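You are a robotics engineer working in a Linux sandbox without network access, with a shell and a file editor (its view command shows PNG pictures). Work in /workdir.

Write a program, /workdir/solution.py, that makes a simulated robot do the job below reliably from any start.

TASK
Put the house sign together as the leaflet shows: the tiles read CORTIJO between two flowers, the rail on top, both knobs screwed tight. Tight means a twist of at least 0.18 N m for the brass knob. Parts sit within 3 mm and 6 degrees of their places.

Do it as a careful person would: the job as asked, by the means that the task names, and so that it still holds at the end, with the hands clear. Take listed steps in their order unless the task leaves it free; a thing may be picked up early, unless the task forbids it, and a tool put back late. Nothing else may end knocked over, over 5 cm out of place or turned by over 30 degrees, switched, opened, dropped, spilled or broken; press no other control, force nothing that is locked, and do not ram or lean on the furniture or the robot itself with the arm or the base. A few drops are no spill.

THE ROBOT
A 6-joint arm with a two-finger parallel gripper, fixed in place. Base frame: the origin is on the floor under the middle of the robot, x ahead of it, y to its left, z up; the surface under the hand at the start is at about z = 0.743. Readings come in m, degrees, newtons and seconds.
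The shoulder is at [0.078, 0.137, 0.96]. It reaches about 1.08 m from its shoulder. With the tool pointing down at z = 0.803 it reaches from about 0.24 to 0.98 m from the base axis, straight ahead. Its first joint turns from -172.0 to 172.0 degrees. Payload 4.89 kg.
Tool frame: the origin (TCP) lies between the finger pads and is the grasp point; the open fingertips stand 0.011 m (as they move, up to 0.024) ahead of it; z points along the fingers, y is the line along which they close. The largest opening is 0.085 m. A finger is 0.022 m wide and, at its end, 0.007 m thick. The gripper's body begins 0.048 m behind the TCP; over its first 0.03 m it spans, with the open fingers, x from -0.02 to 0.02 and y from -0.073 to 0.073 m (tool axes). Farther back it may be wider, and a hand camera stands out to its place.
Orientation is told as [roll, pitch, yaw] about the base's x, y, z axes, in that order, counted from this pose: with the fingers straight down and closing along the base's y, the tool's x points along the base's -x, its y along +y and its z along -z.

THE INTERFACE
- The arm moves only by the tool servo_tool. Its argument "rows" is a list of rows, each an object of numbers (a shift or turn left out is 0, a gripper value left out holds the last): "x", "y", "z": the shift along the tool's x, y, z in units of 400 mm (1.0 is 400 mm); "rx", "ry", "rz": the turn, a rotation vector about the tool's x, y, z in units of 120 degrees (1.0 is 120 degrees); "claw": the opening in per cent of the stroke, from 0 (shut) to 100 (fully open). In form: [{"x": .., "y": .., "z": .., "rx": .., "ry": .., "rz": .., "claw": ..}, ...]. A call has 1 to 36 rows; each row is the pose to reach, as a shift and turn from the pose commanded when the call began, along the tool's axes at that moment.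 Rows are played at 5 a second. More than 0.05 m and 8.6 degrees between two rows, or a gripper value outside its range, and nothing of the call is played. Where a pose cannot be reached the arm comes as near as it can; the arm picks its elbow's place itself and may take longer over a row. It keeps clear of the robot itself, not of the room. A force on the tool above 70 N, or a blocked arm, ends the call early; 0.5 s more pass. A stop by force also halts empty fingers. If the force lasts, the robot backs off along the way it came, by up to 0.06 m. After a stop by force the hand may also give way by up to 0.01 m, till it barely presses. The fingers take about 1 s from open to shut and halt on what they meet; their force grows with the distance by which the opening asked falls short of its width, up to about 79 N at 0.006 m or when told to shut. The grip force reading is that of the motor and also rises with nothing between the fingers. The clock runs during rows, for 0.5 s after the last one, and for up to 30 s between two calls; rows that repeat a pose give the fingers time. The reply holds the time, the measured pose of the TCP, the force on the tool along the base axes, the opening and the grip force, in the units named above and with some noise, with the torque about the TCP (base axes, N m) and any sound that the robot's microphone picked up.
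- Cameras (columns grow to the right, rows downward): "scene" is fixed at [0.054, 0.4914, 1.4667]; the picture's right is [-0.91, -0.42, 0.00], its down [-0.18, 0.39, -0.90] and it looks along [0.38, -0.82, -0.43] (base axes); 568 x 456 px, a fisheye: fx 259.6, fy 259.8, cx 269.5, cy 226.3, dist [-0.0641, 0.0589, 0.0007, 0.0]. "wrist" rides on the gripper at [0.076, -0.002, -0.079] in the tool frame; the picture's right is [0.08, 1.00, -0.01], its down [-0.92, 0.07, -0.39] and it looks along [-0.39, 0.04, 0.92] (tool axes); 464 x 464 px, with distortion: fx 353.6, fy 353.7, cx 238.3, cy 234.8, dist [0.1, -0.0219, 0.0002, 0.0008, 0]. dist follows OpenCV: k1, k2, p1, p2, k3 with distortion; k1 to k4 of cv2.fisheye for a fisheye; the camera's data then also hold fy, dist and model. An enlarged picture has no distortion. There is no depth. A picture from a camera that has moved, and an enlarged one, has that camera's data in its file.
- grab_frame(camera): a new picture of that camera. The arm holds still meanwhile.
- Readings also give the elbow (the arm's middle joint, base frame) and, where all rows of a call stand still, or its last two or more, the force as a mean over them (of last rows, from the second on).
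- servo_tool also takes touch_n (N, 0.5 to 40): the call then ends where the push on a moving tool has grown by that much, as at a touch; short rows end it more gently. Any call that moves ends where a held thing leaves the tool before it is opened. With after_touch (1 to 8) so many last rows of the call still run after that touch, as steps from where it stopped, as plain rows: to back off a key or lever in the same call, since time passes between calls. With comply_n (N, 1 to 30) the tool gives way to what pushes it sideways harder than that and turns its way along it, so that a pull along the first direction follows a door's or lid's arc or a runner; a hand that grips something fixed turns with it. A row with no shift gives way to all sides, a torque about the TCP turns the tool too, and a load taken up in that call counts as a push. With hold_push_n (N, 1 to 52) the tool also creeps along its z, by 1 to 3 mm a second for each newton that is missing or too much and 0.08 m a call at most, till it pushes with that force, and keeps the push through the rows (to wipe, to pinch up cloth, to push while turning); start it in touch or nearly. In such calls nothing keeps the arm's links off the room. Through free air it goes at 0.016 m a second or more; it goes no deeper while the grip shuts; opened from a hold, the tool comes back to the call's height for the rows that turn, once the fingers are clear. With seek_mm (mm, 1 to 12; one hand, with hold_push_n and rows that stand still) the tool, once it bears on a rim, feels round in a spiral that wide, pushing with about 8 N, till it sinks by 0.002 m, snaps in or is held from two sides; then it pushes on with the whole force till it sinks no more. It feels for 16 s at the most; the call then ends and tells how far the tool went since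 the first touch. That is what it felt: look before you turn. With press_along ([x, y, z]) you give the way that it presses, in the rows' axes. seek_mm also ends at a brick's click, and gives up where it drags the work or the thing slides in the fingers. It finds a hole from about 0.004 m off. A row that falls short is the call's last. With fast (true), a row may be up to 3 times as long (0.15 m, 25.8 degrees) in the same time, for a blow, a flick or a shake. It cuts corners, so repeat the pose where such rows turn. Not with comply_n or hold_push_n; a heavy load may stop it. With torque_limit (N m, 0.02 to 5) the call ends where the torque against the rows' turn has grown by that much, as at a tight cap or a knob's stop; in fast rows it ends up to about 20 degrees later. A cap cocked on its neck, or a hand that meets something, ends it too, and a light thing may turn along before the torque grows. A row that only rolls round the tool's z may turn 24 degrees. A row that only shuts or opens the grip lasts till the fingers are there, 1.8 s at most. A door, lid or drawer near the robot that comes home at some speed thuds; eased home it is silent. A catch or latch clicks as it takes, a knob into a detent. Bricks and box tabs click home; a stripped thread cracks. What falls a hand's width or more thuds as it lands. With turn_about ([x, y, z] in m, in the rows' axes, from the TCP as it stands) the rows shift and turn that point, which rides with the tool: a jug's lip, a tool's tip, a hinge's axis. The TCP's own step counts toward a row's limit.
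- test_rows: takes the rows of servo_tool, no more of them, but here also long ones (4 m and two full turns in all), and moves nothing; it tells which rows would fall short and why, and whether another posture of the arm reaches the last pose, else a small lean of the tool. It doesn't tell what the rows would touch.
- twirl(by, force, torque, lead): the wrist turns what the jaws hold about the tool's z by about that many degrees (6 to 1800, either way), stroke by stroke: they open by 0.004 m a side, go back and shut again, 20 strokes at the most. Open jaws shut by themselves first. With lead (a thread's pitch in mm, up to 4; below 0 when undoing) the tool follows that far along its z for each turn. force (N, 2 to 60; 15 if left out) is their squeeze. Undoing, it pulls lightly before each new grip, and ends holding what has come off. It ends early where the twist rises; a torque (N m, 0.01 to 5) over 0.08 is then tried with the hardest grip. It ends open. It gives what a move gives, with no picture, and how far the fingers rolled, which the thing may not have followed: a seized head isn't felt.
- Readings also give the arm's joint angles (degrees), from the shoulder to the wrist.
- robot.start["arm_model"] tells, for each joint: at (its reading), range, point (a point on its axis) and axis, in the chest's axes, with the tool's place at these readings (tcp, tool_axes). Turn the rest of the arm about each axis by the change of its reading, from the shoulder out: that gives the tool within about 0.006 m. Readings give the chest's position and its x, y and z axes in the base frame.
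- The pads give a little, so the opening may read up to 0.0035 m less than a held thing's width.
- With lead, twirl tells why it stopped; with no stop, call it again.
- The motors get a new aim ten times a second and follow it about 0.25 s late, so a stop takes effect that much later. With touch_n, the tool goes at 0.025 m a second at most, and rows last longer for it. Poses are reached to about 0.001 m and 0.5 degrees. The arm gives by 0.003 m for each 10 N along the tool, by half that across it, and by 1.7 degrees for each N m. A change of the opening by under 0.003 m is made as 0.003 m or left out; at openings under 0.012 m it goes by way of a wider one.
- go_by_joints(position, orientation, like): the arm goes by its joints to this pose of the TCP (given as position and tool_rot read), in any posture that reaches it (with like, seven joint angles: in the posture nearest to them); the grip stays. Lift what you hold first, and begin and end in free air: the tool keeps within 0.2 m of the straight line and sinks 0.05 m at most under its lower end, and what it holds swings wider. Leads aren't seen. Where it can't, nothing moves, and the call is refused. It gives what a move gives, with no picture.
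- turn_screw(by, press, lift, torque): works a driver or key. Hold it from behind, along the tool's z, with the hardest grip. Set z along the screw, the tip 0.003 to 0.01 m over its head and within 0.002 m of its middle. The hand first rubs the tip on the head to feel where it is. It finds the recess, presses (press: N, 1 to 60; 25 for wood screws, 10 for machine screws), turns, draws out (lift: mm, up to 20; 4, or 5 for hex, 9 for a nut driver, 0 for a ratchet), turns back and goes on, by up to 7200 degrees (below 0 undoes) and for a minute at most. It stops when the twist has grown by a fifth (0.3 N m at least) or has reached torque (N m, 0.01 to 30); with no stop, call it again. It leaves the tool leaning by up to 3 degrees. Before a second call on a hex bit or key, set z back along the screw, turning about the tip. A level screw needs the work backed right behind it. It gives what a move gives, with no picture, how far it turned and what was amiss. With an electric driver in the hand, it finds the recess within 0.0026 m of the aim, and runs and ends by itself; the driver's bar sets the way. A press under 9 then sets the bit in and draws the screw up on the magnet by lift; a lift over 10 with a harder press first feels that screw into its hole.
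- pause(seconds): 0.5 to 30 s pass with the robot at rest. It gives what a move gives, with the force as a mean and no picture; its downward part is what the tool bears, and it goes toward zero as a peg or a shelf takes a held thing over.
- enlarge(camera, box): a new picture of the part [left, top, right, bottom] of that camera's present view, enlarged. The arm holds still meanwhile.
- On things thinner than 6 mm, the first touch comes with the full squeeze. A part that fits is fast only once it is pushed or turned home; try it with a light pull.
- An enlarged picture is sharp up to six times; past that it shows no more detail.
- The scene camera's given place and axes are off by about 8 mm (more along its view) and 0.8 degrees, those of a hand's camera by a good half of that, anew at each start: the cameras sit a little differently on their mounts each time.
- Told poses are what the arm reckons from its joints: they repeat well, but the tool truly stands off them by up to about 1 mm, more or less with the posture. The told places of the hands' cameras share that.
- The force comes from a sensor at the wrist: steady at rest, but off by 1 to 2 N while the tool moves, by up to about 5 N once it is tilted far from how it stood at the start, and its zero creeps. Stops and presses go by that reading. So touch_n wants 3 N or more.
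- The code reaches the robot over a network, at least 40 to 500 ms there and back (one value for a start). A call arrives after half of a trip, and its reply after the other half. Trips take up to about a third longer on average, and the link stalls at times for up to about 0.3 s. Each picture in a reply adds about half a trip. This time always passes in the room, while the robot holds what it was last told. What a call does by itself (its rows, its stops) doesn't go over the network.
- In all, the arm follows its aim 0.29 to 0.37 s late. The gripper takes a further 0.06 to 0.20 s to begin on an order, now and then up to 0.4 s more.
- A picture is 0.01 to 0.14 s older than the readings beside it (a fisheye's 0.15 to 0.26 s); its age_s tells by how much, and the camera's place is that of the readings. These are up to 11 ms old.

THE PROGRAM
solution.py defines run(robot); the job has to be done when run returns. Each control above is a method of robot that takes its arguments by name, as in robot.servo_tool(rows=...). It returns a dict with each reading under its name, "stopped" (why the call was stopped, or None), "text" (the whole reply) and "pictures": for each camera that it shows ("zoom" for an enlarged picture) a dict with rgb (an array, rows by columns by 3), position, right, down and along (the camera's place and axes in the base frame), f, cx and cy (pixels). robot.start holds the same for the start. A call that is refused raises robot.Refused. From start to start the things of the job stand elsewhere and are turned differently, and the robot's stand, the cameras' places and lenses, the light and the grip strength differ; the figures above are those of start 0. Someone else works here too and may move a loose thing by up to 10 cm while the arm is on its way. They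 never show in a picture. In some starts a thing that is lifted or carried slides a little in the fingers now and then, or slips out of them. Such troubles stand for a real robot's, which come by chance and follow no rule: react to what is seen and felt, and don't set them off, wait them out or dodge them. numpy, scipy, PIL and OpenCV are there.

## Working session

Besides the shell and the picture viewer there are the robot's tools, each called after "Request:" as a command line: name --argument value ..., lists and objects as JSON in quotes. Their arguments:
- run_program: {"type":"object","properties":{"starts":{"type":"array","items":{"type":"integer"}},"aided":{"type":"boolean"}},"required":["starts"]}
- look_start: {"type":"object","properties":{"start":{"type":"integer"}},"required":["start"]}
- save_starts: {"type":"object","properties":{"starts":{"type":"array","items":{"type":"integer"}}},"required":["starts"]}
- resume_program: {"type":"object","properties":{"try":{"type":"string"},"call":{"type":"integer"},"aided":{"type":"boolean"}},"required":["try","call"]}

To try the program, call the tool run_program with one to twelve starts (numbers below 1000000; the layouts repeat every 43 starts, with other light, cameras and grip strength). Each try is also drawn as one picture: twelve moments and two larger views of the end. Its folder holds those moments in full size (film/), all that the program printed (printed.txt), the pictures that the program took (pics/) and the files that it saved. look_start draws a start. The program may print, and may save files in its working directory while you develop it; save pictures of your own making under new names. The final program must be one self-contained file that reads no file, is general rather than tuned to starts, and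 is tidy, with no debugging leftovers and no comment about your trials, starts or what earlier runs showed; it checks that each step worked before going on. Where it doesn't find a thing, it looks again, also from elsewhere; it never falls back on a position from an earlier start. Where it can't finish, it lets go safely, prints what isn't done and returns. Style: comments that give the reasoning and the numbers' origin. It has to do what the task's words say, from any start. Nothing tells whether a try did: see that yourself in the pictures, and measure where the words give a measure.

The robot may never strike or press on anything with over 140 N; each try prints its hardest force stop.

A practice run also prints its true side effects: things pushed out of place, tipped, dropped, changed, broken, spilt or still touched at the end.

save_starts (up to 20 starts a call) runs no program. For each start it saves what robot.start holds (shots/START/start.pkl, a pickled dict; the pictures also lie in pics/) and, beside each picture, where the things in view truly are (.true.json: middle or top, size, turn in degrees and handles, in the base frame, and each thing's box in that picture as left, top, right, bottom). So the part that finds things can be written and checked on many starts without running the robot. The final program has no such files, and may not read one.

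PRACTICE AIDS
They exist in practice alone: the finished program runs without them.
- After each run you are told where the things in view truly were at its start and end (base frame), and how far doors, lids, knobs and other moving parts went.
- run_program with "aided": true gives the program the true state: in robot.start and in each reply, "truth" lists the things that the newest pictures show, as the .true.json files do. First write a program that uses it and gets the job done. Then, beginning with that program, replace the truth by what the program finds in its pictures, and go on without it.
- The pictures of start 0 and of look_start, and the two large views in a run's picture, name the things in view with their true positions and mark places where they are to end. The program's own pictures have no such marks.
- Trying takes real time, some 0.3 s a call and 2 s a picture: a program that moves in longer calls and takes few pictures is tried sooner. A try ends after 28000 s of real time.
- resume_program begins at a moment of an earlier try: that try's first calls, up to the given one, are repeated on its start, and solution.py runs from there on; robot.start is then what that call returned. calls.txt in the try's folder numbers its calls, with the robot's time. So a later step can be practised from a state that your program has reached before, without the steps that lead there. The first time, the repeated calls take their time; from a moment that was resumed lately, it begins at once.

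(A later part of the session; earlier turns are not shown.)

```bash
            tile.pose = tile.pose.turned(180 * Z)  # the side towards the robot is the easier to see
        for look in (False, False, True, True):
            if look and read_face(tile, close, screens) is None:
                close.append(self.inspect(tile.out(FACE[::12, ::15]), slanting(tile.pose.yaw + 90, 42), 0.1,
                                          screens=screens))
            fit(tile, showing(views + close, tile.middle), (2, 1.2), AT_ANY_HEIGHT, screens)
            tile.name = read_face(tile, close, screens)
            if tile.name in SIGN:
                return
            tile.pose = tile.pose.turned(180 * Z)

    def find_knobs(self, views, grid):
        bench, scale = self.bench, self.bench.frame.scale
        rounds = circles(views, grid, bench.table + 14 * MM * scale, 13 * MM * scale, 16)
        guesses = (Thing(KNOB, pose.at_height(bench.table), scale, "knob") for _, pose in rounds)
        for guess in islice(filter(self.vacant, guesses), 5):
            if self.missing()["knob"]:
                self.examine_knob(guess)

    def examine_knob(self, guess):
        """Looks from two sides whether a knob stands or lies there, and enters it if so."""
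        bench, centre = self.bench, guess.middle
        views = [self.inspect(centre, slanting(self.arm.bearing(centre) + yaw, 25), 40 * MM, screens=bench.things())
                 for yaw in (-45, 45)]
        ground = np.append(centre[:2], bench.table)
        on_side = Pose(np.array([-12, 0, 12.4]) * MM * guess.scale, turn(90 * Y))
        poses = [(upright(ground, 0), 0)] + [(upright(ground, yaw) * on_side, 20) for yaw in range(0, 360, 30)]
        knob = best_of(fit(guess.moved(pose), views, (8, 4, 2, 1.2), (10, 10, 0, 0, 0, spin, 0), bench.things())
                       for pose, spin in poses)
        if knob.match > FOUND and self.vacant(knob):
            self.enter(knob)

E
cat > src/85_hand.py <<'E'

# ---------------------------------------------------------------- picking and placing

class Hand:
    """Takes things, carries them and sets them down, looking and feeling at each stage."""

    def __init__(self, scout):
        self.scout, self.bench, self.arm, self.lens = scout, scout.bench, scout.arm, scout.lens
        self.grasp, self.origin = None, None  # of what it holds

    def pick(self, thing, grasp):
        arm, bench = self.arm, self.bench
        bench.travel(bench.raised(thing.pose * grasp.tool), grasp.opening + 0.02)
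        # A last look, with the hand turned as it will grip. The middle of a long part tells only how far aside it is.
        long = thing.shape in (FRAME, RAIL)
        view = self.lens.look() if long else self.lens.look(thing.corners(), 15 * MM)
        spin = 0 if long or thing.shape is KNOB and thing.stands else 5
        fit(thing, [view], (4, 2, 1.2), (0 if long else 5, 5, 0, 0, 0, spin, 0), bench.things(),
            thing.pose.R if long else np.eye(3))
        if thing.match < FOUND - 0.1:
            self.scout.lose(thing)
            raise Trouble(f"the {thing.name} isn't where it was")
        tool = thing.pose * grasp.tool
        bench.go(tool.shifted(grasp.lift * Z), step=0.02, opening=grasp.opening)
        arrived = arm.move(tool, step=5 * MM, touch_n=6)
        # The pads give by up to 3.5 mm.
        if not arrived or not -3.5 * MM < arm.grip(0) - grasp.width < 2.5 * MM:
            felt = f"the fingers shut to {arm.opening / MM:.1f} mm" if arrived else "the hand was stopped"
            arm.grip(grasp.opening)
            arm.move(tool.shifted(grasp.lift * Z), step=0.01)
            self.scout.lose(thing)
            raise Trouble(f"{felt} at the {thing.name}")
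        # The hand may have stopped a fraction of a millimetre off; across the fingers the grip takes that up.
        hold = grasp.hold.shifted(arm.pose.into(tool.p) * (1, 0, 1))
        self.scout.lose(thing)
        bench.held, self.grasp, self.origin = thing.moved(hold), grasp, thing.pose
        tool = thing.pose * hold.inverse()
        bench.go(arm.pose.shifted(15 * MM * Z), step=5 * MM)
        bench.go(arm.pose.at_height(tool.p[2] + grasp.lift), step=0.015)

    def tool_for(self, goal):
        return goal * self.bench.held.pose.inverse()

    def carry(self, goal):
        """Brings the thing high over the goal and sees how it sits in the fingers now. Returns that view."""
        arm, bench = self.arm, self.bench
        bench.travel(bench.raised(self.tool_for(goal)))
        if arm.opening < self.grasp.width - 3.5 * MM:
            raise Trouble(f"the {bench.held.name} has left the fingers")
        view = self.lens.look()
        along = 0 if bench.held.shape is RAIL else 8  # the rail's ends are out of sight
        still = fit(bench.in_hand()[0], [view], (1.5, 1), (0, 1, 0, 0, 0, 0 if along else 1, 0), axes=arm.pose.R)
        slid = fit(still.moved(still.pose), [view], (8, 4, 2, 1), (along, 0, 8, 0, 15, 0, 0), axes=still.pose.R)
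        print('  hold', (still.pose.into(slid.pose.p) * 1000).round(1), turn_of(still.pose.R.T @ slid.pose.R).round(1), '%.2f %.2f' % (still.match, slid.match), (bench.in_hand()[0].pose.into(still.pose.p) * 1000).round(1))  #DEV
        bench.held.pose = arm.pose.inverse() * (slid if slid.match > still.match + 0.15 else still).pose
        return view

    def lower(self, goal, entry, touch):
        """Straight down from entry above the goal until it touches. Returns how far short of the goal that is."""
        arm, tool = self.arm, self.tool_for(goal)
        self.bench.go(tool.shifted((entry + 5 * MM) * Z), step=0.015)
        self.bench.go(tool.shifted(entry * Z))  # a short last move is the most exact
        arm.move(arm.pose.at_height(tool.p[2] - 4 * MM), step=2 * MM, touch_n=touch)
        print('  lower', (goal.into((arm.pose * self.bench.held.pose).p) * 1000).round(1), arm.reply['stopped'])  #DEV
        return arm.pose.p[2] - tool.p[2]

    def insert(self, goal, entry, slack, touch, shifts):
        """Lowers the thing at each of the shifts (x and y in mm, yaw) in turn, until it gets within slack of the goal."""
        for x, y, yaw in shifts:
            if self.lower(goal * upright((x * MM, y * MM, 0), yaw), entry, touch) < slack:
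                return
            self.bench.go(self.arm.pose.at_height(self.tool_for(goal).p[2] + entry), step=5 * MM)
        raise Trouble(f"the {self.bench.held.name} doesn't go down into its place")

    def release(self, goal):
        """Lets go and rises. Returns the thing, entered as standing at the goal."""
        arm, bench = self.arm, self.bench
        thing, bench.held = bench.held.moved(goal), None
        if thing.shape is FRAME:
            bench.frame = thing
        else:
            bench.loose.append(thing)
        arm.grip(self.grasp.opening)
        bench.go(arm.drawn_in(arm.pose.shifted(max(self.grasp.lift, 0.03) * Z)), step=0.012)
        return thing

    def move_on_table(self, thing, grasps, goals):
        """Sets the thing down at one of the goals. Tells whether there was a way to."""
        plan = best_plan(self.bench, thing, grasps, goals)
        if plan:
            _, grasp, number = plan
            self.pick(thing, grasp)
            self.carry(goals[number])
            self.insert(goals[number], 0.02, 4 * MM, 4, [(0, 0, 0)])
            self.release(goals[number])
        return bool(plan)

    def fetch(self, name, goals):
        """Takes a part so that it can go to one of the goals, and returns which. A part that lies
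        on its side is stood up first, and one that is awkward to get at is first moved to a free spot."""
        bench = self.bench
        for _ in range(4):
            things = sorted((thing for thing in bench.loose if thing.name == name),
                            key=lambda thing: (not thing.stands, norm(thing.pose.p - goals[0].p)))
            for thing in things:
                plan = thing.stands and best_plan(bench, thing, GRASPS[thing.shape](thing), goals)
                if plan:
                    self.pick(thing, plan[1])
                    return plan[2]
            thing = things[0]
            spots = bench.free_spots(thing)
            standing = [upright(spot, yaw) for spot in spots for yaw in range(0, 360, 30)]
            if thing.stands:
                grasps = knob_grasps(thing, range(-24, 25, 8)) if thing.shape is KNOB else GRASPS[thing.shape](thing)
                moved = thing.shape is not RAIL and self.move_on_table(thing, grasps, standing)
            else:
                # With its top end towards the robot, the hand has the most room to lean over that end.
                lying = [thing.pose.turned((self.arm.bearing(spot) - heading(-thing.pose.R[:, 2])) * Z, thing.middle)
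                         .shifted((spot - thing.middle) * (1, 1, 0)) for spot in spots]
                moved = (self.move_on_table(thing, lying_grasps(thing, (30,)), standing)
                         or self.move_on_table(thing, lying_grasps(thing, (0, -10, 10, -20, 20)), lying))
            if not moved:
                break
        raise Trouble(f"there is no way to take the {name} to its place")

    def put_away(self):
        """After trouble: sets down what the hand still holds, or notes where it was lost."""
        arm, bench = self.arm, self.bench
        if not bench.held:
            return
        arm.feel()
        if arm.opening < self.grasp.width - 3.5 * MM and arm.opening < 4 * MM:
            self.scout.hints.append(bench.in_hand()[0].middle)
            bench.held = None
            return
        goals = [self.origin]
        if bench.held.shape in (TILE, KNOB) and bench.in_hand()[0].stands:
            goals[:0] = [upright(spot, bench.in_hand()[0].pose.yaw) for spot in bench.free_spots(None)[:3]]
        for goal in goals:
            if goal is self.origin or bench.crowding(self.tool_for(goal), self.grasp, None) < np.inf:
                self.carry(goal)
                if self.lower(goal, 0.08, 4) < 5 * MM or goal is self.origin:
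                    self.release(goal)
                    return

E
cat > src/90_job.py <<'E'

# ---------------------------------------------------------------- the job

THREAD_PITCH = 1 * MM  # M6
TIGHT = 0.33  # N m: the 0.18 asked for, and 0.15 by which the reading chatters


class Job:
    """The leaflet's steps. Each one checks its result, and can be tried again after Trouble."""

    def __init__(self, robot):
        self.arm = Arm(robot)
        self.bench = Bench(self.arm, Lens(self.arm))
        self.scout = Scout(self.bench)
        self.hand = Hand(self.scout)

    def steps(self):
        yield "finding the parts", self.scout.take_stock
        yield "bringing the frame within reach", self.bring_frame_near
        for number, name in enumerate(SIGN):
            yield f"tile {number + 1} ({name})", partial(self.set_tile, number)
        yield "the rail", self.set_rail
        for end, side in ((-1, "left"), (1, "right")):
            yield f"starting the {side} knob", partial(self.start_knob, end)
            yield f"tightening the {side} knob", partial(self.tighten_knob, end)
        yield "the last check of the tiles", self.proofread

    def seat(self, x, z, yaw=0):
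        """A pose in the frame's coordinates, from nominal millimetres."""
        return upright(np.array([x, 0, z]) * MM * self.bench.frame.scale, yaw)

    def over(self, seat, along=0):
        """Carries the held part over its seat. Returns the seat's pose as it is seen from there,
        which takes out the arm's own error. Only near an end does that show how far along it is."""
        bench, frame = self.bench, self.bench.frame
        view = self.hand.carry(frame.pose * seat)
        seen = fit(frame.moved(frame.pose), [view], (3, 1.5, 1), (along, 2, 0, 0, 0, 0, 0),
                   bench.assembly(frame)[1:] + bench.in_hand(), frame.pose.R)
        print('  over', (frame.pose.into(seen.pose.p) * 1000).round(1), '%.2f' % seen.match)  #DEV
        if seen.match < FOUND - 0.2:  # iron on iron is faint, the more so in the hand's shadow
            self.scout.lose(frame)
            raise Trouble("the frame isn't where it was")
        return seen.pose * seat

    def accept(self, key, part, seat):
        """Enters a part as fitted if it was seen well within the 3 mm and 6 degrees allowed."""
        place = self.bench.frame.pose * seat
        print('  accept', part.name, (place.into(part.pose.p) * 1000).round(1), turn_of(place.R.T @ part.pose.R).round(1), '%.2f' % part.match)  #DEV
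        if part.match < FOUND - 0.1:
            self.scout.lose(part)
            raise Trouble(f"the {part.name} isn't seen in its place")
        if norm(part.middle - part.moved(place).middle) > 2.2 * MM or part.pose.angle_to(place) > 4:
            raise Trouble(f"the {part.name} doesn't sit right")
        self.bench.loose.remove(part)
        self.bench.fitted[key] = part.moved(seat)

    def bring_frame_near(self):
        """The knobs can only be turned with the fingers straight down, so the frame may have to come nearer."""
        bench, frame = self.bench, self.bench.frame
        if stud_overreach(self.arm, frame) < 0:
            return
        goals = list(islice(nearer_places(bench), 8))
        plan = best_plan(bench, frame, frame_grasps(frame), goals)
        if not plan:
            raise Trouble("there is no room to bring the frame nearer")
        goal = goals[plan[2]]
        self.hand.pick(frame, plan[1])
        bench.go(self.hand.tool_for(goal).shifted(plan[1].lift * Z), step=0.01, degrees=2)
        self.hand.insert(goal, 0.015, 5 * MM, 10, [(0, 0, 0)])
        bench.note_place(self.hand.release(goal))
        self.scout.check_frame()
        if stud_overreach(self.arm, bench.frame) > 0:
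            raise Trouble("a stud is still out of reach")

    def see_tile(self, tile):
        """Fits a tile in the frame to a view of its face, and reads it."""
        bench = self.bench
        screens = [other for other in bench.assembly(bench.frame) if norm(other.pose.p - tile.pose.p) > 5 * MM]
        view = self.scout.inspect(tile.out(FACE[::12, ::15]), slanting(tile.pose.yaw + 90, 42), 0.03, screens=screens)
        fit(tile, [view], (6, 3, 1.5, 1), (5, 0, 8, 0, 8, 0, 0), screens, tile.pose.R)  # the walls hold it in y
        return read_face(tile, [view], screens)

    def set_tile(self, number):
        seat = self.seat((number - len(SIGN) // 2) * PITCH, POCKET_FLOOR)
        self.hand.fetch(SIGN[number], [self.bench.frame.pose * seat])
        goal = self.over(seat)
        # A pocket leaves half a millimetre all round. A tile that rubs in it drops home when it is let go.
        self.hand.insert(goal, 31 * MM, 4 * MM, 4, [(0, 0, 0), (0, 0, 0), (1, 0, 0), (-1, 0, 0), (0, 1, 0), (0, -1, 0),
                                                    (2, 0, 0), (-2, 0, 0), (3.5, 0, 0), (-3.5, 0, 0)])
        tile = self.hand.release(goal)
        if self.see_tile(tile) not in (tile.name, None):
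            self.scout.lose(tile)
            raise Trouble("the tile in the pocket reads wrong")
        self.accept(("tile", number), tile, seat)

    def set_rail(self):
        self.scout.check_frame()
        bench, frame = self.bench, self.bench.frame
        rail = next(thing for thing in bench.loose if thing.shape is RAIL)
        if self.scout.measure(rail, others=bench.things()).match < FOUND - 0.1:
            self.scout.lose(rail)
            raise Trouble("the rail isn't where it was")
        seats = [self.seat(0, POST_TOP, yaw) for yaw in (0, 180)]  # it fits either way round
        seat = seats[self.hand.fetch("rail", [frame.pose * seat for seat in seats])]
        goal = self.over(seat)
        # The holes find the studs from 1.5 mm off; on a stud's tip the rail stops 15 mm high.
        shifts = sorted(product((0, -2, 2, -4, 4), (0, -1.5, 1.5), (0, -0.5, 0.5)),
                        key=lambda shift: norm(np.array(shift) * (1, 1.5, 4.5)))
        self.hand.insert(goal, 25 * MM, 6 * MM, 6, shifts[:21])
        rail = self.hand.release(goal)
        side = min((-90, 90), key=lambda side: abs(wrap(rail.pose.yaw + side - self.arm.bearing(rail.pose.p))))
        views = [self.scout.inspect(rail.out(end * STUD * MM * X), slanting(rail.pose.yaw + side, 45), 0.04)
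                 for end in (-1, 1)]
        fit(frame, views, (3, 1.5, 1), ON_TABLE, bench.assembly(frame) + [rail])
        rail.pose = frame.pose * seat
        self.accept("rail", fit(rail, views, (4, 2, 1), (2, 0, 5, 0, 1, 0, 0), axes=rail.pose.R), seat)

    def start_knob(self, end):
        """Sets a knob on a stud and gives it the first turn without letting go."""
        self.scout.check_frame()
        arm, bench, frame = self.arm, self.bench, self.bench.frame
        height = STUD_TOP - 5.5  # its countersink takes in that much of the stud before the threads meet
        first = arm.posture(Pose(frame.out(end * STUD * MM * X), DOWN))[1]
        seat = self.seat(end * STUD, height, first + 160 - frame.pose.yaw)  # with the last joint wound right back
        self.hand.fetch("knob", [frame.pose * seat])
        goal = self.over(seat, along=2)
        tool = self.hand.tool_for(goal)
        if self.hand.lower(goal, 11 * MM, 4) > 2 * MM:
            arm.play([arm.pose] * 3, hold_push_n=8, seek_mm=3)
            show(arm, '  seek'); print('  ', ((arm.pose.p - tool.p) * 1000).round(1), arm.reply['text'][:300])  #DEV
        if not -5 * MM < arm.pose.p[2] - tool.p[2] < 2 * MM:
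            raise Trouble("the knob doesn't go onto the stud")
        arm.spin(165 - arm.roll, 10, hold_push_n=4, torque_limit=0.2)
        show(arm, '  turned'); print('  ', ((arm.pose.p - tool.p) * 1000).round(1), arm.reply['stopped'])  #DEV
        # A light pull: a thread that has taken holds the hand back. 7 N would lift that end of the sign.
        arm.move(arm.pose.shifted(1 * MM * Z))
        if arm.move(arm.pose.shifted(5 * MM * Z), step=0.5 * MM, touch_n=5):
            raise Trouble("the knob's thread hasn't taken")
        show(arm, '  pulled'); print('  ', ((arm.pose.p - tool.p) * 1000).round(1), arm.reply['stopped'])  #DEV
        knob = self.hand.release(goal)
        bench.loose.remove(knob)
        bench.fitted["knob", end] = knob.moved(seat)

    def knob_gap(self, end):
        """How far the knob's foot is seen above the rail."""
        bench, frame = self.bench, self.bench.frame
        knob = bench.fitted["knob", end]
        centre = knob.moved(frame.pose * knob.pose).middle
        views = [self.scout.inspect(centre, slanting(self.arm.bearing(centre) + yaw, 40), 0.035) for yaw in (-60, 60)]
        seat = frame.pose * self.seat(end * STUD, POST_TOP + RAIL_THICK)
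        seen = best_of(fit(knob.moved(seat.shifted(rise * MM * Z)), views, (4, 2, 1), (3, 3, 3, 0, 0, 0, 0))
                       for rise in (0, 5))
        print('  gap', (seat.into(seen.pose.p) * 1000).round(1), '%.2f' % seen.match)  #DEV
        if seen.match < FOUND - 0.1:
            del bench.fitted["knob", end]
            self.scout.lose(seen)
            raise Trouble("the knob isn't on its stud")
        return seen.pose.p[2] - seat.p[2]

    def tighten_knob(self, end):
        """Strokes with a soft grip, which slips harmlessly when the knob comes down on the rail,
        then small steps with the hardest grip until the twist is there."""
        if ("knob", end) not in self.bench.fitted:
            self.start_knob(end)
        self.scout.check_frame()
        arm, bench, frame = self.arm, self.bench, self.bench.frame
        width = 24.8 * MM * frame.scale
        place = frame.out(np.array([end * STUD, 0, POST_TOP + RAIL_THICK + 4]) * MM) + tip_reach(width) * Z
        tool = Pose(place, pointing(arm.posture(Pose(place, DOWN))[1] + 165))

        def regrip(opening):
            arm.grip(width + 12 * MM)
            arm.spin(-165 - arm.roll)
            bench.go(tool)
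            if abs(arm.grip(opening) - width) > 3.5 * MM:
                raise Trouble(f"the fingers shut to {arm.opening / MM:.1f} mm at the knob")

        bench.travel(bench.raised(tool), width + 16 * MM)
        try:
            bench.go(tool, step=5 * MM, touch_n=6)
            for _ in range(12):  # seven turns bring it down
                regrip(width - 1.5 * MM)
                free = arm.spin(330, 15, THREAD_PITCH, torque_limit=0.1)
                print('  stroke', arm.roll, arm.opening, arm.reply['grip_force'], arm.force, arm.torque, arm.reply['stopped'])  #DEV
                if not free and "torque" in arm.reply["stopped"]:
                    break
            arm.grip(width + 12 * MM)
            arm.spin(-165 - arm.roll)
            arm.feel()
            zero, twists = arm.torque[2], [0, 0]
            regrip(0)
            while min(twists[-2:]) < TIGHT and twists[-1] < 1.7 * TIGHT:
                if arm.roll > 160:
                    raise Trouble("the knob turns on without getting tight")
                arm.spin(2 if max(twists[-3:]) > 0.08 else 5)  # the twist rises by 0.02 N m a degree
                twists.append(arm.torque[2] - zero)
            print('  twists', np.round(twists[2:], 2), zero)  #DEV
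        finally:
            arm.grip(width + 16 * MM)
            arm.move(arm.drawn_in(arm.pose.shifted(0.045 * Z)), step=0.012)
        if self.knob_gap(end) > 2 * MM:
            raise Trouble("the knob is stiff but not down on the rail")
        print(f"Knob tightened to {min(twists[-2:]):.2f} N m.")

    def proofread(self):
        self.scout.check_frame()
        for number, name in enumerate(SIGN):
            tile = self.bench.fitted["tile", number]
            if self.see_tile(tile.moved(self.bench.frame.pose * tile.pose)) not in (name, None):
                raise Trouble(f"tile {number + 1} reads wrong")

    def attempt(self, name, step):
        """Tries a step up to five times. Tells whether it worked."""
        for tries in range(5):
            try:
                self.hand.put_away()
                if tries == 2:
                    self.bench.loose = []  # something else may have moved: see everything afresh
                self.scout.take_stock()
                step()
                return True
            except (Trouble, self.arm.robot.Refused) as trouble:
                print(f"Trouble with {name}: {trouble}.")
        return False

    def withdraw(self):
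        """Ends with empty fingers, high up between the robot and the work."""
        try:
            self.hand.put_away()
            bearing = self.arm.bearing(self.arm.wrist(self.arm.pose))
            self.bench.travel(Pose(self.arm.around(0.55, bearing, self.bench.table + 0.3), pointing(bearing, 10)))
        except (Trouble, self.arm.robot.Refused) as trouble:
            print(f"The hand could not be taken clear: {trouble}.")


def run(robot):
    job = Job(robot)
    steps = list(job.steps())
    while steps and job.attempt(*steps[0]):
        steps.pop(0)
    job.withdraw()
    print("Not done: " + ", ".join(name for name, _ in steps) + "." if steps else "The sign is put together.")
E
python - <<'E'
p='/workdir/src/70_grasp.py'; s=open(p).read()
s=s.replace('can_turn_knobs','stud_overreach').replace('def knob_grasps(knob, tilts):','def knob_grasps(knob, tilts=(0,)):')
s=s.replace("def plans(","GRASPS = {TILE: tile_grasps, RAIL: rail_grasps, KNOB: knob_grasps}\n\n\ndef plans(")
open(p,'w').write(s)
p='/workdir/tools/plantest.py'; s=open(p).read(); open(p,'w').write(s.replace('can_turn_knobs','stud_overreach'))
p='/workdir/src/00_head.py'; s=open(p).read(); open(p,'w').write(s.replace('from functools','from collections import Counter\nfrom functools'))
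p='/workdir/src/30_fit.py'; s=open(p).read()
s=s.replace("    def corners(self):","    @property\n    def stands(self):\n        return self.pose.R[2, 2] > 0.9\n\n    def corners(self):"); open(p,'w').write(s)
p='/workdir/src/60_bench.py'; s=open(p).read()
s=s.replace("Grid(self.frame.pose.p, 0.5, 0.02)","Grid(self.top.outline.mean(0), 0.5, 0.02)"); open(p,'w').write(s)
E
cat > dev/hooks.py <<'E'

# ---- development hooks
import pickle, time, traceback
SHOTS=[]; TAG=['']; JOB=[]; FITS=[]; CALLS=[0]
np.set_printoptions(suppress=True,precision=4,linewidth=200)
_look=Lens.look
def look(self,*a,**k):
    rob=self.arm.robot; box={}
    class P:
        def enlarge(s,**kk): box['r']=rob.enlarge(**kk); return box['r']
    self.arm.robot=P()
    try: v=_look(self,*a,**k)
    finally: self.arm.robot=rob
    st=[f.name for f in traceback.extract_stack()[:-1]]
    SHOTS.append(dict(pic=box['r']['pictures']['zoom'],truth=box['r'].get('truth'),tool=(v.tool.p,v.tool.R),opening=self.arm.opening,mount=(self.mount.p,self.mount.R),tag=[n for n in st if n not in ('inspect','<listcomp>','sweep','w')][-1],stack=st[-5:]))
    v.index=len(SHOTS)-1
    return v
Lens.look=look
_fit=fit
def fit(thing,views,*a,**k):
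    p0=thing.pose; _fit(thing,views,*a,**k)
    st=[f.name for f in traceback.extract_stack()[:-1] if f.name not in ('<genexpr>','best_of','<listcomp>')]
    FITS.append(dict(by=st[-1],shape=[n for n,v in globals().items() if v is thing.shape][:1],views=[getattr(v,'index',-1) for v in views],p0=(p0.p,p0.R),p=(thing.pose.p,thing.pose.R),scale=thing.scale,match=thing.match,name=thing.name))
    return thing
def save(**extra): pickle.dump(dict(shots=SHOTS,fits=FITS,**extra),open('shots.pkl','wb'))
def T(r,name): return [t for t in r['truth'] if name in t['name']]
def show(a,tag=''):
    r=a.reply
    print(tag,r['clock'],r['position'],r['tool_rot'],'F',r.get('mean force',r['contact_force']),'T',r['torque'],'w',r['gripper_width'],r['grip_force'],extras(r) or '')
def extras(r): return {k:v for k,v in r.items() if k not in ('mean force','clock','position','tool_rot','contact_force','torque','gripper_width','grip_force','stopped','text','joint angles','elbow','chest position','chest axes','truth','pictures','arm_model') and not k.startswith('joints allow')}
def wrapm(cls,name,before=None,after=None):
    f=getattr(cls,name)
    def w(self,*a,**k):
        if before: before(self,*a,**k)
        r=f(self,*a,**k)
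        if after: after(self,r,*a,**k)
        return r
    setattr(cls,name,w)
T0=time.time()
def _note(self,r,reply):
    CALLS[0]+=1
    if extras(reply) or (reply['stopped'] and 'touch' not in reply['stopped'] and 'torque' not in reply['stopped']): print('   !',CALLS[0]+len(SHOTS),reply['clock'],reply['position'],reply['stopped'],extras(reply))
wrapm(Arm,'note',after=_note)
wrapm(Job,'__init__',after=lambda s,r,*a:JOB.append(s))
def tp(t): return dict(shape=[n for n,v in globals().items() if v is t.shape][0],p=t.pose.p.round(5).tolist(),r=turn_of(t.pose.R).round(3).tolist(),s=round(float(t.scale),5),name=t.name)
STATES=[]
def state(j):
    b=j.bench
    return dict(call=CALLS[0]+len(SHOTS),table=float(b.table),mount=(b.lens.mount.p.tolist(),turn_of(b.lens.mount.R).tolist()),bearing=j.scout.bearing and float(j.scout.bearing),frame=b.frame and tp(b.frame),loose=[tp(t) for t in b.loose],holders=[tp(t) for t in b.holders],fitted={k:tp(t) for k,t in b.fitted.items()},top=b.top.outline.tolist(),room=b.room.outline.tolist())
def _att(s,name,step):
    STATES.append(dict(state(s),step=name)); print('==',name,'call',CALLS[0]+len(SHOTS),'pic',len(SHOTS),'t',s.arm.reply['clock'],'real %.0f'%(time.time()-T0))
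wrapm(Job,'attempt',before=_att)
def near_truth(t):
    for s in SHOTS[::-1]:
        c=[u for u in s['truth'] or [] if norm(np.array(u['centre'][:2])-t.middle[:2])<0.015 and 'holder' not in u['name']]
        if c: return '| true %s %s yaw %s tilt %s z %s'%(c[0]['name'],((t.middle-c[0]['centre'])[:2]*1000).round(1),c[0]['yaw'],c[0]['tilt'],c[0]['foot_top_z'][0])
    return ''
def desc(t): return '%s %s yaw %.1f up %.2f m %.2f %s'%(t.name,t.pose.p,t.pose.yaw if t.stands else heading(t.pose.R[:,2]),t.pose.R[2,2],t.match,near_truth(t))
wrapm(Scout,'enter',before=lambda s,t:print('  enter',len(SHOTS),desc(t)))
wrapm(Scout,'find_frame',after=lambda s,r,*a:print('  frame',s.bench.frame and (desc(s.bench.frame),round(float(s.bench.frame.scale),4)),'table %.4f'%s.bench.table))
wrapm(Scout,'spot_frame',after=lambda s,r:print('  bearing %.1f'%r))
def lastfit():
    f=FITS[-1]; return '%s %s m %.2f'%((Pose(*f['p0']).into(f['p'][0])*1000).round(1),turn_of(f['p0'][1].T@f['p'][1]).round(2),f['match'])
wrapm(Scout,'measure',after=lambda s,r,*a,**k:print('  measure',r.name,lastfit()))
def _g(s,thing,point,yaw,width,gap,depth,lift,tilt=0,lean=0,cost=0.0): s.d='x%d g%.0f d%.0f t%d l%d'%(point[0],gap,depth,tilt,lean)
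wrapm(Grasp,'__init__',before=_g)
wrapm(Hand,'pick',after=lambda s,r,t,g:print('  picked',t.name,g.d,'look',lastfit(),'w %.1f'%((s.arm.opening-g.width)*1000)))
_run=run
def run(robot):
    try: _run(robot)
    finally:
        try:
            JOB[0].bench.lens.look()
        finally: save(states=STATES)
        print('real %.0f'%(time.time()-T0),'pics',len(SHOTS),'calls',CALLS[0])
E
cat > build.sh <<'E'
#!/bin/bash
# build.sh dev [extra.py] : with hooks ; build.sh : final
cd /workdir
if [ "$1" = dev ]; then cat src/*.py dev/hooks.py $2 > solution.py; else cat src/*.py | grep -v '#DEV$' > solution.py; fi
python -c "import ast;ast.parse(open('solution.py').read())" && wc -l solution.py
E
chmod +x build.sh; ./build.sh dev; python -m pyflakes solution.py 2>&1 | head
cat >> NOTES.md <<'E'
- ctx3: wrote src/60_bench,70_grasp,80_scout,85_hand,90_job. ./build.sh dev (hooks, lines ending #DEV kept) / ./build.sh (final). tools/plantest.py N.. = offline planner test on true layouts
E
```

```text
1867 solution.py
python3.13: No module named pyflakes
```

Request:
run_program --starts '[6,1,2,10]' --aided true

```text
start 6: the program ran to its end; ended at 1497 s after 646 calls; force stops 0; side effects: none; picture: runs/016_start6/film.png
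truly, at the start (base frame, m): iron sign frame middle [0.475, 0.682, 0.782], turned 128.0 degrees; flower tile middle [0.584, 0.296, 0.772], turned 122.0 degrees; letter c tile middle [0.205, 0.67, 0.772], turned 135.0 degrees; letter o tile middle [0.305, 0.559, 0.772], turned -48.0 degrees; letter r tile middle [0.336, 0.525, 0.772], turned 135.0 degrees; letter t tile middle [0.215, 0.625, 0.772], turned -48.0 degrees; letter i tile middle [0.626, 0.258, 0.772], turned 116.0 degrees; letter j tile middle [0.549, 0.371, 0.772], turned 117.0 degrees; letter o tile middle [0.588, 0.337, 0.772], turned 117.0 degrees; flower tile middle [0.274, 0.593, 0.772], turned -48.0 degrees; top rail middle [0.322, 0.67, 0.742], turned -32.0 degrees; brass knob middle [0.749, 0.401, 0.752], turned -37.0 degrees; long tile holder middle [0.274, 0.593, 0.743], turned -48.0 degrees
truly, at the end (base frame, m): iron sign frame middle [0.476, 0.68, 0.782], turned 128.0 degrees; flower tile middle [0.562, 0.57, 0.779], turned 128.0 degrees; letter c tile middle [0.54, 0.598, 0.779], turned 128.0 degrees; letter o tile middle [0.519, 0.625, 0.779], turned 128.0 degrees; letter r tile middle [0.498, 0.652, 0.779], turned 128.0 degrees; letter t tile middle [0.477, 0.68, 0.779], turned 128.0 degrees; letter i tile middle [0.455, 0.707, 0.779], turned 128.0 degrees; letter j tile middle [0.433, 0.736, 0.779], turned 128.0 degrees; letter o tile middle [0.63, 0.351, 0.747], turned 115.0 degrees; flower tile middle [0.274, 0.592, 0.772], turned -48.0 degrees; top rail middle [0.322, 0.67, 0.742], turned -32.0 degrees; brass knob middle [0.749, 0.401, 0.752], turned -37.0 degrees; long tile holder middle [0.274, 0.592, 0.743], turned -48.0 degrees
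truly, parts that move: kitchen light switch turns from -10 (shut) to 10 (open) degrees: 10 at the start, 10 to 10 on the way, 10 at the end
4] stopped in row 36: the force on the tool changed by as much as was asked; the commanded pose now lies on the row's line, as far along as the tool got {'stopped in row 36': "the force on the tool changed by as much as was asked; the commanded pose now lies on the row's line, as far along as the tool got"}
  lower [ 0.2  0.1 12.3] stopped in row 36: the force on the tool changed by as much as was asked; the commanded pose now lies on the row's line, as far along as the tool got
Trouble with tile 8 (O): the fingers shut to 0.0 mm at the O.
  measure rail [-3.2  0.1  0. ] [0. 0. 0.] m 0.59
  measure rail [-2.7  0.   0. ] [ 0.    0.   -0.05] m 0.49
  enter 92 knob [0.7496 0.4019 0.735 ] yaw 0.0 up 1.00 m 0.83 | true brass knob [0.6 0.9] yaw -37.0 tilt 0 z 0.735
  enter 94 knob [0.7766 0.3463 0.735 ] yaw 0.0 up 1.00 m 0.84 | true brass knob [0.6 0.3] yaw -22.0 tilt 0 z 0.735
  measure rail [-0.2  0.2  0. ] [ 0.    0.   -0.03] m 0.97
  enter 110 rail [0.3223 0.6697 0.7429] yaw 148.2 up 1.00 m 0.97 | true top rail [ 0.3 -0.3] yaw -32.0 tilt 0 z 0.735
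  enter 111 flower [0.2737 0.5924 0.7408] yaw -47.9 up 1.00 m 0.85 | true flower tile [-0.3  0.4] yaw -48.0 tilt 0 z 0.741
   ! 435 978.9 [-0.0273, 0.3862, 0.9629] None {'out of reach, approached as far as the arm can': "row 10 (row 10: the arm would meet the robot's body; short by 0.01 m and 3.0 degrees)"}
Trouble with tile 8 (O): a move ended early: out of reach.
   ! 437 981.1 [-0.0271, 0.3864, 0.9629] None {'out of reach, approached as far as the arm can': "row 1 (row 1: the arm would meet the robot's body; short by 0.044 m and 3.0 degrees)"}
   ! 538 1231.2 [0.0036, 0.3138, 0.9732] None {'out of reach, approached as far as the arm can': "row 26 (row 26: the arm would meet the robot's body; short by 0.009 m and 5.0 degrees)"}
Trouble with tile 8 (O): a move ended early: out of reach.
   ! 540 1233.4 [0.006, 0.3128, 0.9742] None {'out of reach, approached as far as the arm can': "row 1 (row 1: the arm would meet the robot's body; short by 0.034 m and 6.0 degrees)"}
   ! 644 1493.0 [-0.0252, 0.3865, 0.9623] None {'out of reach, approached as far as the arm can': "row 10 (row 10: the arm would meet the robot's body; short by 0.012 m and 4.0 degrees)"}
Trouble with tile 8 (O): a move ended early: out of reach.
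Not done: tile 8 (O), tile 9 (flower), the rail, starting the left knob, tightening the left knob, starting the right knob, tightening the right knob, the last check of the tiles.
real 791 pics 246 calls 400

start 1: the program ran to its end; ended at 2078 s after 777 calls; force stops 0; side effects: none; picture: runs/016_start1/film.png
truly, at the start (base frame, m): iron sign frame middle [0.669, 0.261, 0.781], turned 3.0 degrees; flower tile middle [0.737, 0.582, 0.771], turned -73.0 degrees; letter c tile middle [0.571, 0.1, 0.771], turned -89.0 degrees; letter o tile middle [0.572, 0.053, 0.771], turned 91.0 degrees; letter r tile middle [0.572, -0.04, 0.771], turned 90.0 degrees; letter t tile middle [0.765, 0.493, 0.771], turned -73.0 degrees; letter i tile middle [0.724, 0.626, 0.771], turned 107.0 degrees; letter j tile middle [0.71, 0.671, 0.771], turned 106.0 degrees; letter o tile middle [0.572, 0.007, 0.771], turned -89.0 degrees; flower tile middle [0.751, 0.537, 0.771], turned 107.0 degrees; top rail middle [0.839, 0.543, 0.74], turned -85.0 degrees; brass knob middle [0.774, 0.07, 0.751], turned -124.0 degrees; brass knob middle [0.756, -0.031, 0.747], turned -6.0 degrees; short tile holder middle [0.572, 0.03, 0.741], turned -90.0 degrees
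truly, at the end (base frame, m): iron sign frame middle [0.669, 0.261, 0.781], turned 3.0 degrees; flower tile middle [0.737, 0.582, 0.771], turned -73.0 degrees; letter c tile middle [0.571, 0.1, 0.771], turned -89.0 degrees; letter o tile middle [0.572, 0.053, 0.771], turned 91.0 degrees; letter t tile middle [0.765, 0.493, 0.771], turned -73.0 degrees; letter i tile middle [0.724, 0.626, 0.771], turned 107.0 degrees; letter j tile middle [0.71, 0.671, 0.771], turned 106.0 degrees; letter o tile middle [0.572, 0.007, 0.771], turned -89.0 degrees; flower tile middle [0.751, 0.537, 0.771], turned 107.0 degrees; top rail middle [0.839, 0.543, 0.74], turned -85.0 degrees; brass knob middle [0.774, 0.07, 0.751], turned -124.0 degrees; brass knob middle [0.756, -0.031, 0.747], turned -6.0 degrees
1.00 m 0.82 | true letter r tile [0.9 0.8] yaw 90.0 tilt 0 z 0.739
  enter 29 I [0.7237 0.6269 0.7404] yaw 107.0 up 1.00 m 0.84 | true letter i tile [-0.3  0.9] yaw 107.0 tilt 0 z 0.74
  enter 29 C [0.572  0.1005 0.7399] yaw -89.0 up 1.00 m 0.83 | true letter c tile [1.  0.5] yaw -89.0 tilt 0 z 0.739
  enter 29 O [0.5725 0.0073 0.7399] yaw -89.3 up 1.00 m 0.83 | true letter o tile [0.5 0.3] yaw -89.0 tilt 0 z 0.739
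  enter 34 knob [ 0.7407 -0.0355  0.7469] yaw 17.0 up 0.00 m 0.70 | true brass knob [-3.1 -0.7] yaw -6.0 tilt 90 z 0.733
Trouble with finding the parts: not found: J, knob.
Trouble with finding the parts: not found: J, knob.
  measure rail [-0.7  0.1  0. ] [ 0.    0.   -0.07] m 0.97
  enter 212 rail [0.8392 0.5435 0.7417] yaw 95.0 up 1.00 m 0.97 | true top rail [0.2 0.5] yaw -85.0 tilt 0 z 0.733
  enter 213 flower [0.7371 0.5824 0.7405] yaw -73.3 up 1.00 m 0.83 | true flower tile [0.1 0.4] yaw -73.0 tilt 0 z 0.74
  enter 214 flower [0.7511 0.5381 0.7403] yaw 106.9 up 1.00 m 0.84 | true flower tile [0.1 1.1] yaw 107.0 tilt 0 z 0.74
  enter 216 O [0.5724 0.0541 0.7396] yaw 91.2 up 1.00 m 0.84 | true letter o tile [0.4 1.1] yaw 91.0 tilt 0 z 0.739
  enter 216 T [0.7647 0.4934 0.7403] yaw -72.7 up 1.00 m 0.86 | true letter t tile [-0.3  0.4] yaw -73.0 tilt 0 z 0.74
  enter 216 R [ 0.5729 -0.0391  0.7396] yaw 90.5 up 1.00 m 0.82 | true letter r tile [0.9 0.9] yaw 90.0 tilt 0 z 0.739
  enter 216 I [0.7237 0.6269 0.7403] yaw 106.9 up 1.00 m 0.84 | true letter i tile [-0.3  0.9] yaw 107.0 tilt 0 z 0.74
  enter 216 O [0.5725 0.0072 0.7398] yaw -89.2 up 1.00 m 0.82 | true letter o tile [0.5 0.2] yaw -89.0 tilt 0 z 0.739
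  enter 217 C [0.572  0.1005 0.7399] yaw -88.8 up 1.00 m 0.84 | true letter c tile [1.  0.5] yaw -89.0 tilt 0 z 0.739
  enter 221 knob [ 0.7406 -0.0357  0.7469] yaw 17.4 up 0.00 m 0.70 | true brass knob [-3.3 -0.8] yaw -6.0 tilt 90 z 0.733
Trouble with finding the parts: not found: J, knob.
  enter 309 knob [0.7752 0.0704 0.7338] yaw 0.0 up 1.00 m 0.75 | true brass knob [1.2 0.4] yaw -124.0 tilt 0 z 0.733
Trouble with finding the parts: not found: J.
Trouble with finding the parts: not found: J.
Not done: finding the parts, bringing the frame within reach, tile 1 (flower), tile 2 (C), tile 3 (O), tile 4 (R), tile 5 (T), tile 6 (I), tile 7 (J), tile 8 (O), tile 9 (flower), the rail, starting the left knob, tightening the left knob, starting the right knob, tightening the right knob, the last check of the tiles.
real 1032 pics 381 calls 396

start 2: the program ran to its end; ended at 998 s after 480 calls; force stops 0; side effects: none; picture: runs/016_start2/film.png
truly, at the start (base frame, m): iron sign frame middle [0.839, 0.32, 0.79], turned -98.0 degrees; flower tile middle [0.627, -0.031, 0.78], turned 111.0 degrees; letter c tile middle [0.625, 0.343, 0.781], turned 64.0 degrees; letter o tile middle [0.585, 0.26, 0.781], turned -116.0 degrees; letter r tile middle [0.647, 0.39, 0.781], turned 64.0 degrees; letter t tile middle [0.565, 0.218, 0.781], turned -116.0 degrees; letter i tile middle [0.66, -0.115, 0.78], turned 111.0 degrees; letter j tile middle [0.611, 0.011, 0.78], turned 111.0 degrees; letter o tile middle [0.605, 0.301, 0.781], turned 64.0 degrees; flower tile middle [0.644, -0.073, 0.78], turned -72.0 degrees; top rail middle [0.73, 0.443, 0.75], turned -89.0 degrees; brass knob middle [0.781, -0.024, 0.76], turned -90.0 degrees; brass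 knob middle [0.884, -0.032, 0.756], turned -139.0 degrees; short tile holder middle [0.636, -0.052, 0.751], turned -69.0 degrees
truly, at the end (base frame, m): iron sign frame middle [0.828, 0.307, 0.79], turned -87.0 degrees; flower tile middle [0.82, 0.448, 0.787], turned -87.0 degrees; letter c tile middle [0.822, 0.412, 0.787], turned -87.0 degrees; letter o tile middle [0.835, 0.201, 0.787], turned -87.0 degrees; letter r tile middle [0.826, 0.342, 0.787], turned -87.0 degrees; letter t tile middle [0.828, 0.307, 0.787], turned -87.0 degrees; letter i tile middle [0.83, 0.271, 0.787], turned -87.0 degrees; letter j tile middle [0.833, 0.236, 0.787], turned -87.0 degrees; letter o tile middle [0.824, 0.377, 0.787], turned -87.0 degrees; flower tile middle [0.837, 0.166, 0.787], turned -87.0 degrees; top rail middle [0.829, 0.306, 0.818], turned -87.0 degrees; brass knob middle [0.818, 0.476, 0.842], turned 49.0 degrees; brass knob middle [0.838, 0.138, 0.842], turned -159.0 degrees; short tile holder middle [0.635, -0.052, 0.751], turned -69.0 degrees; long tile holder middle [0.605, 0.301, 0.751], turned -116.0 degrees
line, as far along as the tool got
  turned 823.6 [0.8388, 0.1383, 0.8574] [0.0, 0.1, -164.6] F [-1.0, 3.3, 4.5] T [-0.14, 0.1, 0.03] w 0.026 84.0 
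   [-0.3  0.3 -1.9] None
   ! 388 827.2 [0.8388, 0.1383, 0.8574] stopped in row 10: the force on the tool changed by as much as was asked; the commanded pose now lies on the row's line, as far along as the tool got {'stopped in row 10': "the force on the tool changed by as much as was asked; the commanded pose now lies on the row's line, as far along as the tool got"}
  pulled 827.2 [0.8388, 0.1383, 0.8574] [0.0, 0.1, -164.6] F [0.0, 1.2, 0.0] T [-0.12, 0.01, -0.01] w 0.026 83.4 {'stopped in row 10': "the force on the tool changed by as much as was asked; the commanded pose now lies on the row's line, as far along as the tool got"}
   [-0.3  0.3 -1.9] stopped in row 10: the force on the tool changed by as much as was asked; the commanded pose now lies on the row's line, as far along as the tool got
== tightening the right knob call 390 pic 91 t 830.2 real 530
  measure frame [0.7 0.2 0. ] [ 0.    0.   -0.02] m 0.94
  stroke 164.8 0.026 7.0 [0.  3.8 0. ] [-0.16  0.04  0.03] None
  stroke 165.1 0.026 21.1 [-0.2  2.8 -0.2] [0.05 0.07 0.02] None
  stroke 165.8 0.026 8.9 [ 0.1  3.4 -0.3] [-0.02  0.05  0.03] None
   ! 417 897.4 [0.8389, 0.138, 0.8533] stopped in row 2: the held thing left the tool; the commanded pose is now the measured one {'stopped in row 2': 'the held thing left the tool; the commanded pose is now the measured one'}
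  stroke -145.3 0.026 20.2 [ 0.3  1.  -0.2] [-0.01  0.01 -0.02] stopped in row 2: the held thing left the tool; the commanded pose is now the measured one
  stroke 165.7 0.026 22.6 [-0.1  0.1  0.2] [ 0.02 -0.03  0.02] None
  stroke 165.4 0.0256 9.3 [-0.9  1.2 -0.4] [-0.1  -0.05  0.02] None
   ! 432 930.4 [0.8385, 0.1379, 0.8525] stopped in row 6: the torque grew by the amount asked; the commanded pose is now the measured one {'stopped in row 6': 'the torque grew by the amount asked; the commanded pose is now the measured one'}
  stroke -107.5 0.026 20.4 [ 1.  -0.9 -0.5] [-0.1   0.01 -0.02] stopped in row 6: the torque grew by the amount asked; the commanded pose is now the measured one
  twists [0.03 0.02 0.18 0.19 0.25 0.1  0.22 0.3  0.25 0.46 0.36] 0.01
  gap [-0.6  0.1 -0.1] 0.84
Knob tightened to 0.36 N m.
== the last check of the tiles call 456 pic 95 t 966.1 real 643
  measure frame [-0.6 -0.3  0. ] [ 0.    0.   -0.01] m 0.86
The sign is put together.
real 660 pics 107 calls 373

start 10: the program ran to its end; ended at 877 s after 392 calls; force stops 0; side effects: none; picture: runs/016_start10/film.png
truly, at the start (base frame, m): iron sign frame middle [0.722, 0.226, 0.773], turned 20.0 degrees; flower tile middle [0.666, -0.046, 0.765], turned 60.0 degrees; letter c tile middle [0.826, 0.425, 0.765], turned 109.0 degrees; letter o tile middle [0.789, 0.482, 0.765], turned 104.0 degrees; letter r tile middle [0.706, 0.025, 0.765], turned -119.0 degrees; letter t tile middle [0.686, -0.01, 0.765], turned -117.0 degrees; letter i tile middle [0.838, 0.385, 0.765], turned 105.0 degrees; letter j tile middle [0.791, 0.544, 0.765], turned 105.0 degrees; letter o tile middle [0.815, 0.464, 0.765], turned 106.0 degrees; flower tile middle [0.727, 0.061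, 0.765], turned -119.0 degrees; top rail middle [0.94, 0.494, 0.737], turned -94.0 degrees; brass knob middle [0.893, 0.027, 0.746], turned -102.0 degrees; brass knob middle [0.788, -0.062, 0.746], turned -115.0 degrees
truly, at the end (base frame, m): iron sign frame middle [0.722, 0.226, 0.773], turned 20.0 degrees; flower tile middle [0.666, -0.046, 0.765], turned 60.0 degrees; letter c tile middle [0.826, 0.425, 0.765], turned 109.0 degrees; letter o tile middle [0.789, 0.482, 0.765], turned 104.0 degrees; letter r tile middle [0.706, 0.025, 0.765], turned -119.0 degrees; letter t tile middle [0.686, -0.01, 0.765], turned -117.0 degrees; letter i tile middle [0.838, 0.385, 0.765], turned 105.0 degrees; letter j tile middle [0.791, 0.544, 0.765], turned 105.0 degrees; letter o tile middle [0.815, 0.464, 0.765], turned 106.0 degrees; flower tile middle [0.603, 0.184, 0.77], turned 20.0 degrees; top rail middle [0.94, 0.494, 0.737], turned -94.0 degrees; brass knob middle [0.893, 0.027, 0.746], turned -102.0 degrees; brass knob middle [0.788, -0.062, 0.746], turned -115.0 degrees; short tile holder middle [0.696, 0.007, 0.738], turned -120.0 degrees
ne, as far along as the tool got"}
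  lower [0.  0.1 0.1] stopped in row 18: the force on the tool changed by as much as was asked; the commanded pose now lies on the row's line, as far along as the tool got
Trouble with tile 1 (flower): the tile in the pocket reads wrong.
  enter 138 flower [0.6021 0.1843 0.7422] yaw 19.8 up 1.00 m 0.90 | true flower tile [-0.9  0.3] yaw 20.0 tilt 0 z 0.742
  picked flower x4 g7 d9 t0 l0 look [ 0.3 -0.6  0. ] [0.   0.   0.47] m 0.90 w 0.0
  hold [-3.3  0.   2.8] [-0.   0.9  0. ] 0.87 0.98 [ 0.  -0.1  0. ]
  over [-0.  -0.3  0. ] 0.84
   ! 378 849.8 [0.6057, 0.1849, 0.8139] stopped in row 14: the force on the tool changed by as much as was asked; the commanded pose now lies on the row's line, as far along as the tool got {'stopped in row 14': "the force on the tool changed by as much as was asked; the commanded pose now lies on the row's line, as far along as the tool got"}
  lower [-0.5 -0.3  8.3] stopped in row 14: the force on the tool changed by as much as was asked; the commanded pose now lies on the row's line, as far along as the tool got
   ! 382 856.8 [0.6059, 0.1846, 0.8141] stopped in row 14: the force on the tool changed by as much as was asked; the commanded pose now lies on the row's line, as far along as the tool got {'stopped in row 14': "the force on the tool changed by as much as was asked; the commanded pose now lies on the row's line, as far along as the tool got"}
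  lower [-0.3 -0.1  8.5] stopped in row 14: the force on the tool changed by as much as was asked; the commanded pose now lies on the row's line, as far along as the tool got
   ! 386 864.7 [0.6073, 0.1851, 0.8057] stopped in row 18: the force on the tool changed by as much as was asked; the commanded pose now lies on the row's line, as far along as the tool got {'stopped in row 18': "the force on the tool changed by as much as was asked; the commanded pose now lies on the row's line, as far along as the tool got"}
  lower [ 0.2 -0.1  0.1] stopped in row 18: the force on the tool changed by as much as was asked; the commanded pose now lies on the row's line, as far along as the tool got
Trouble with tile 1 (flower): the tile in the pocket reads wrong.
Not done: tile 1 (flower), tile 2 (C), tile 3 (O), tile 4 (R), tile 5 (T), tile 6 (I), tile 7 (J), tile 8 (O), tile 9 (flower), the rail, starting the left knob, tightening the left knob, starting the right knob, tightening the right knob, the last check of the tiles.
real 471 pics 142 calls 250
```

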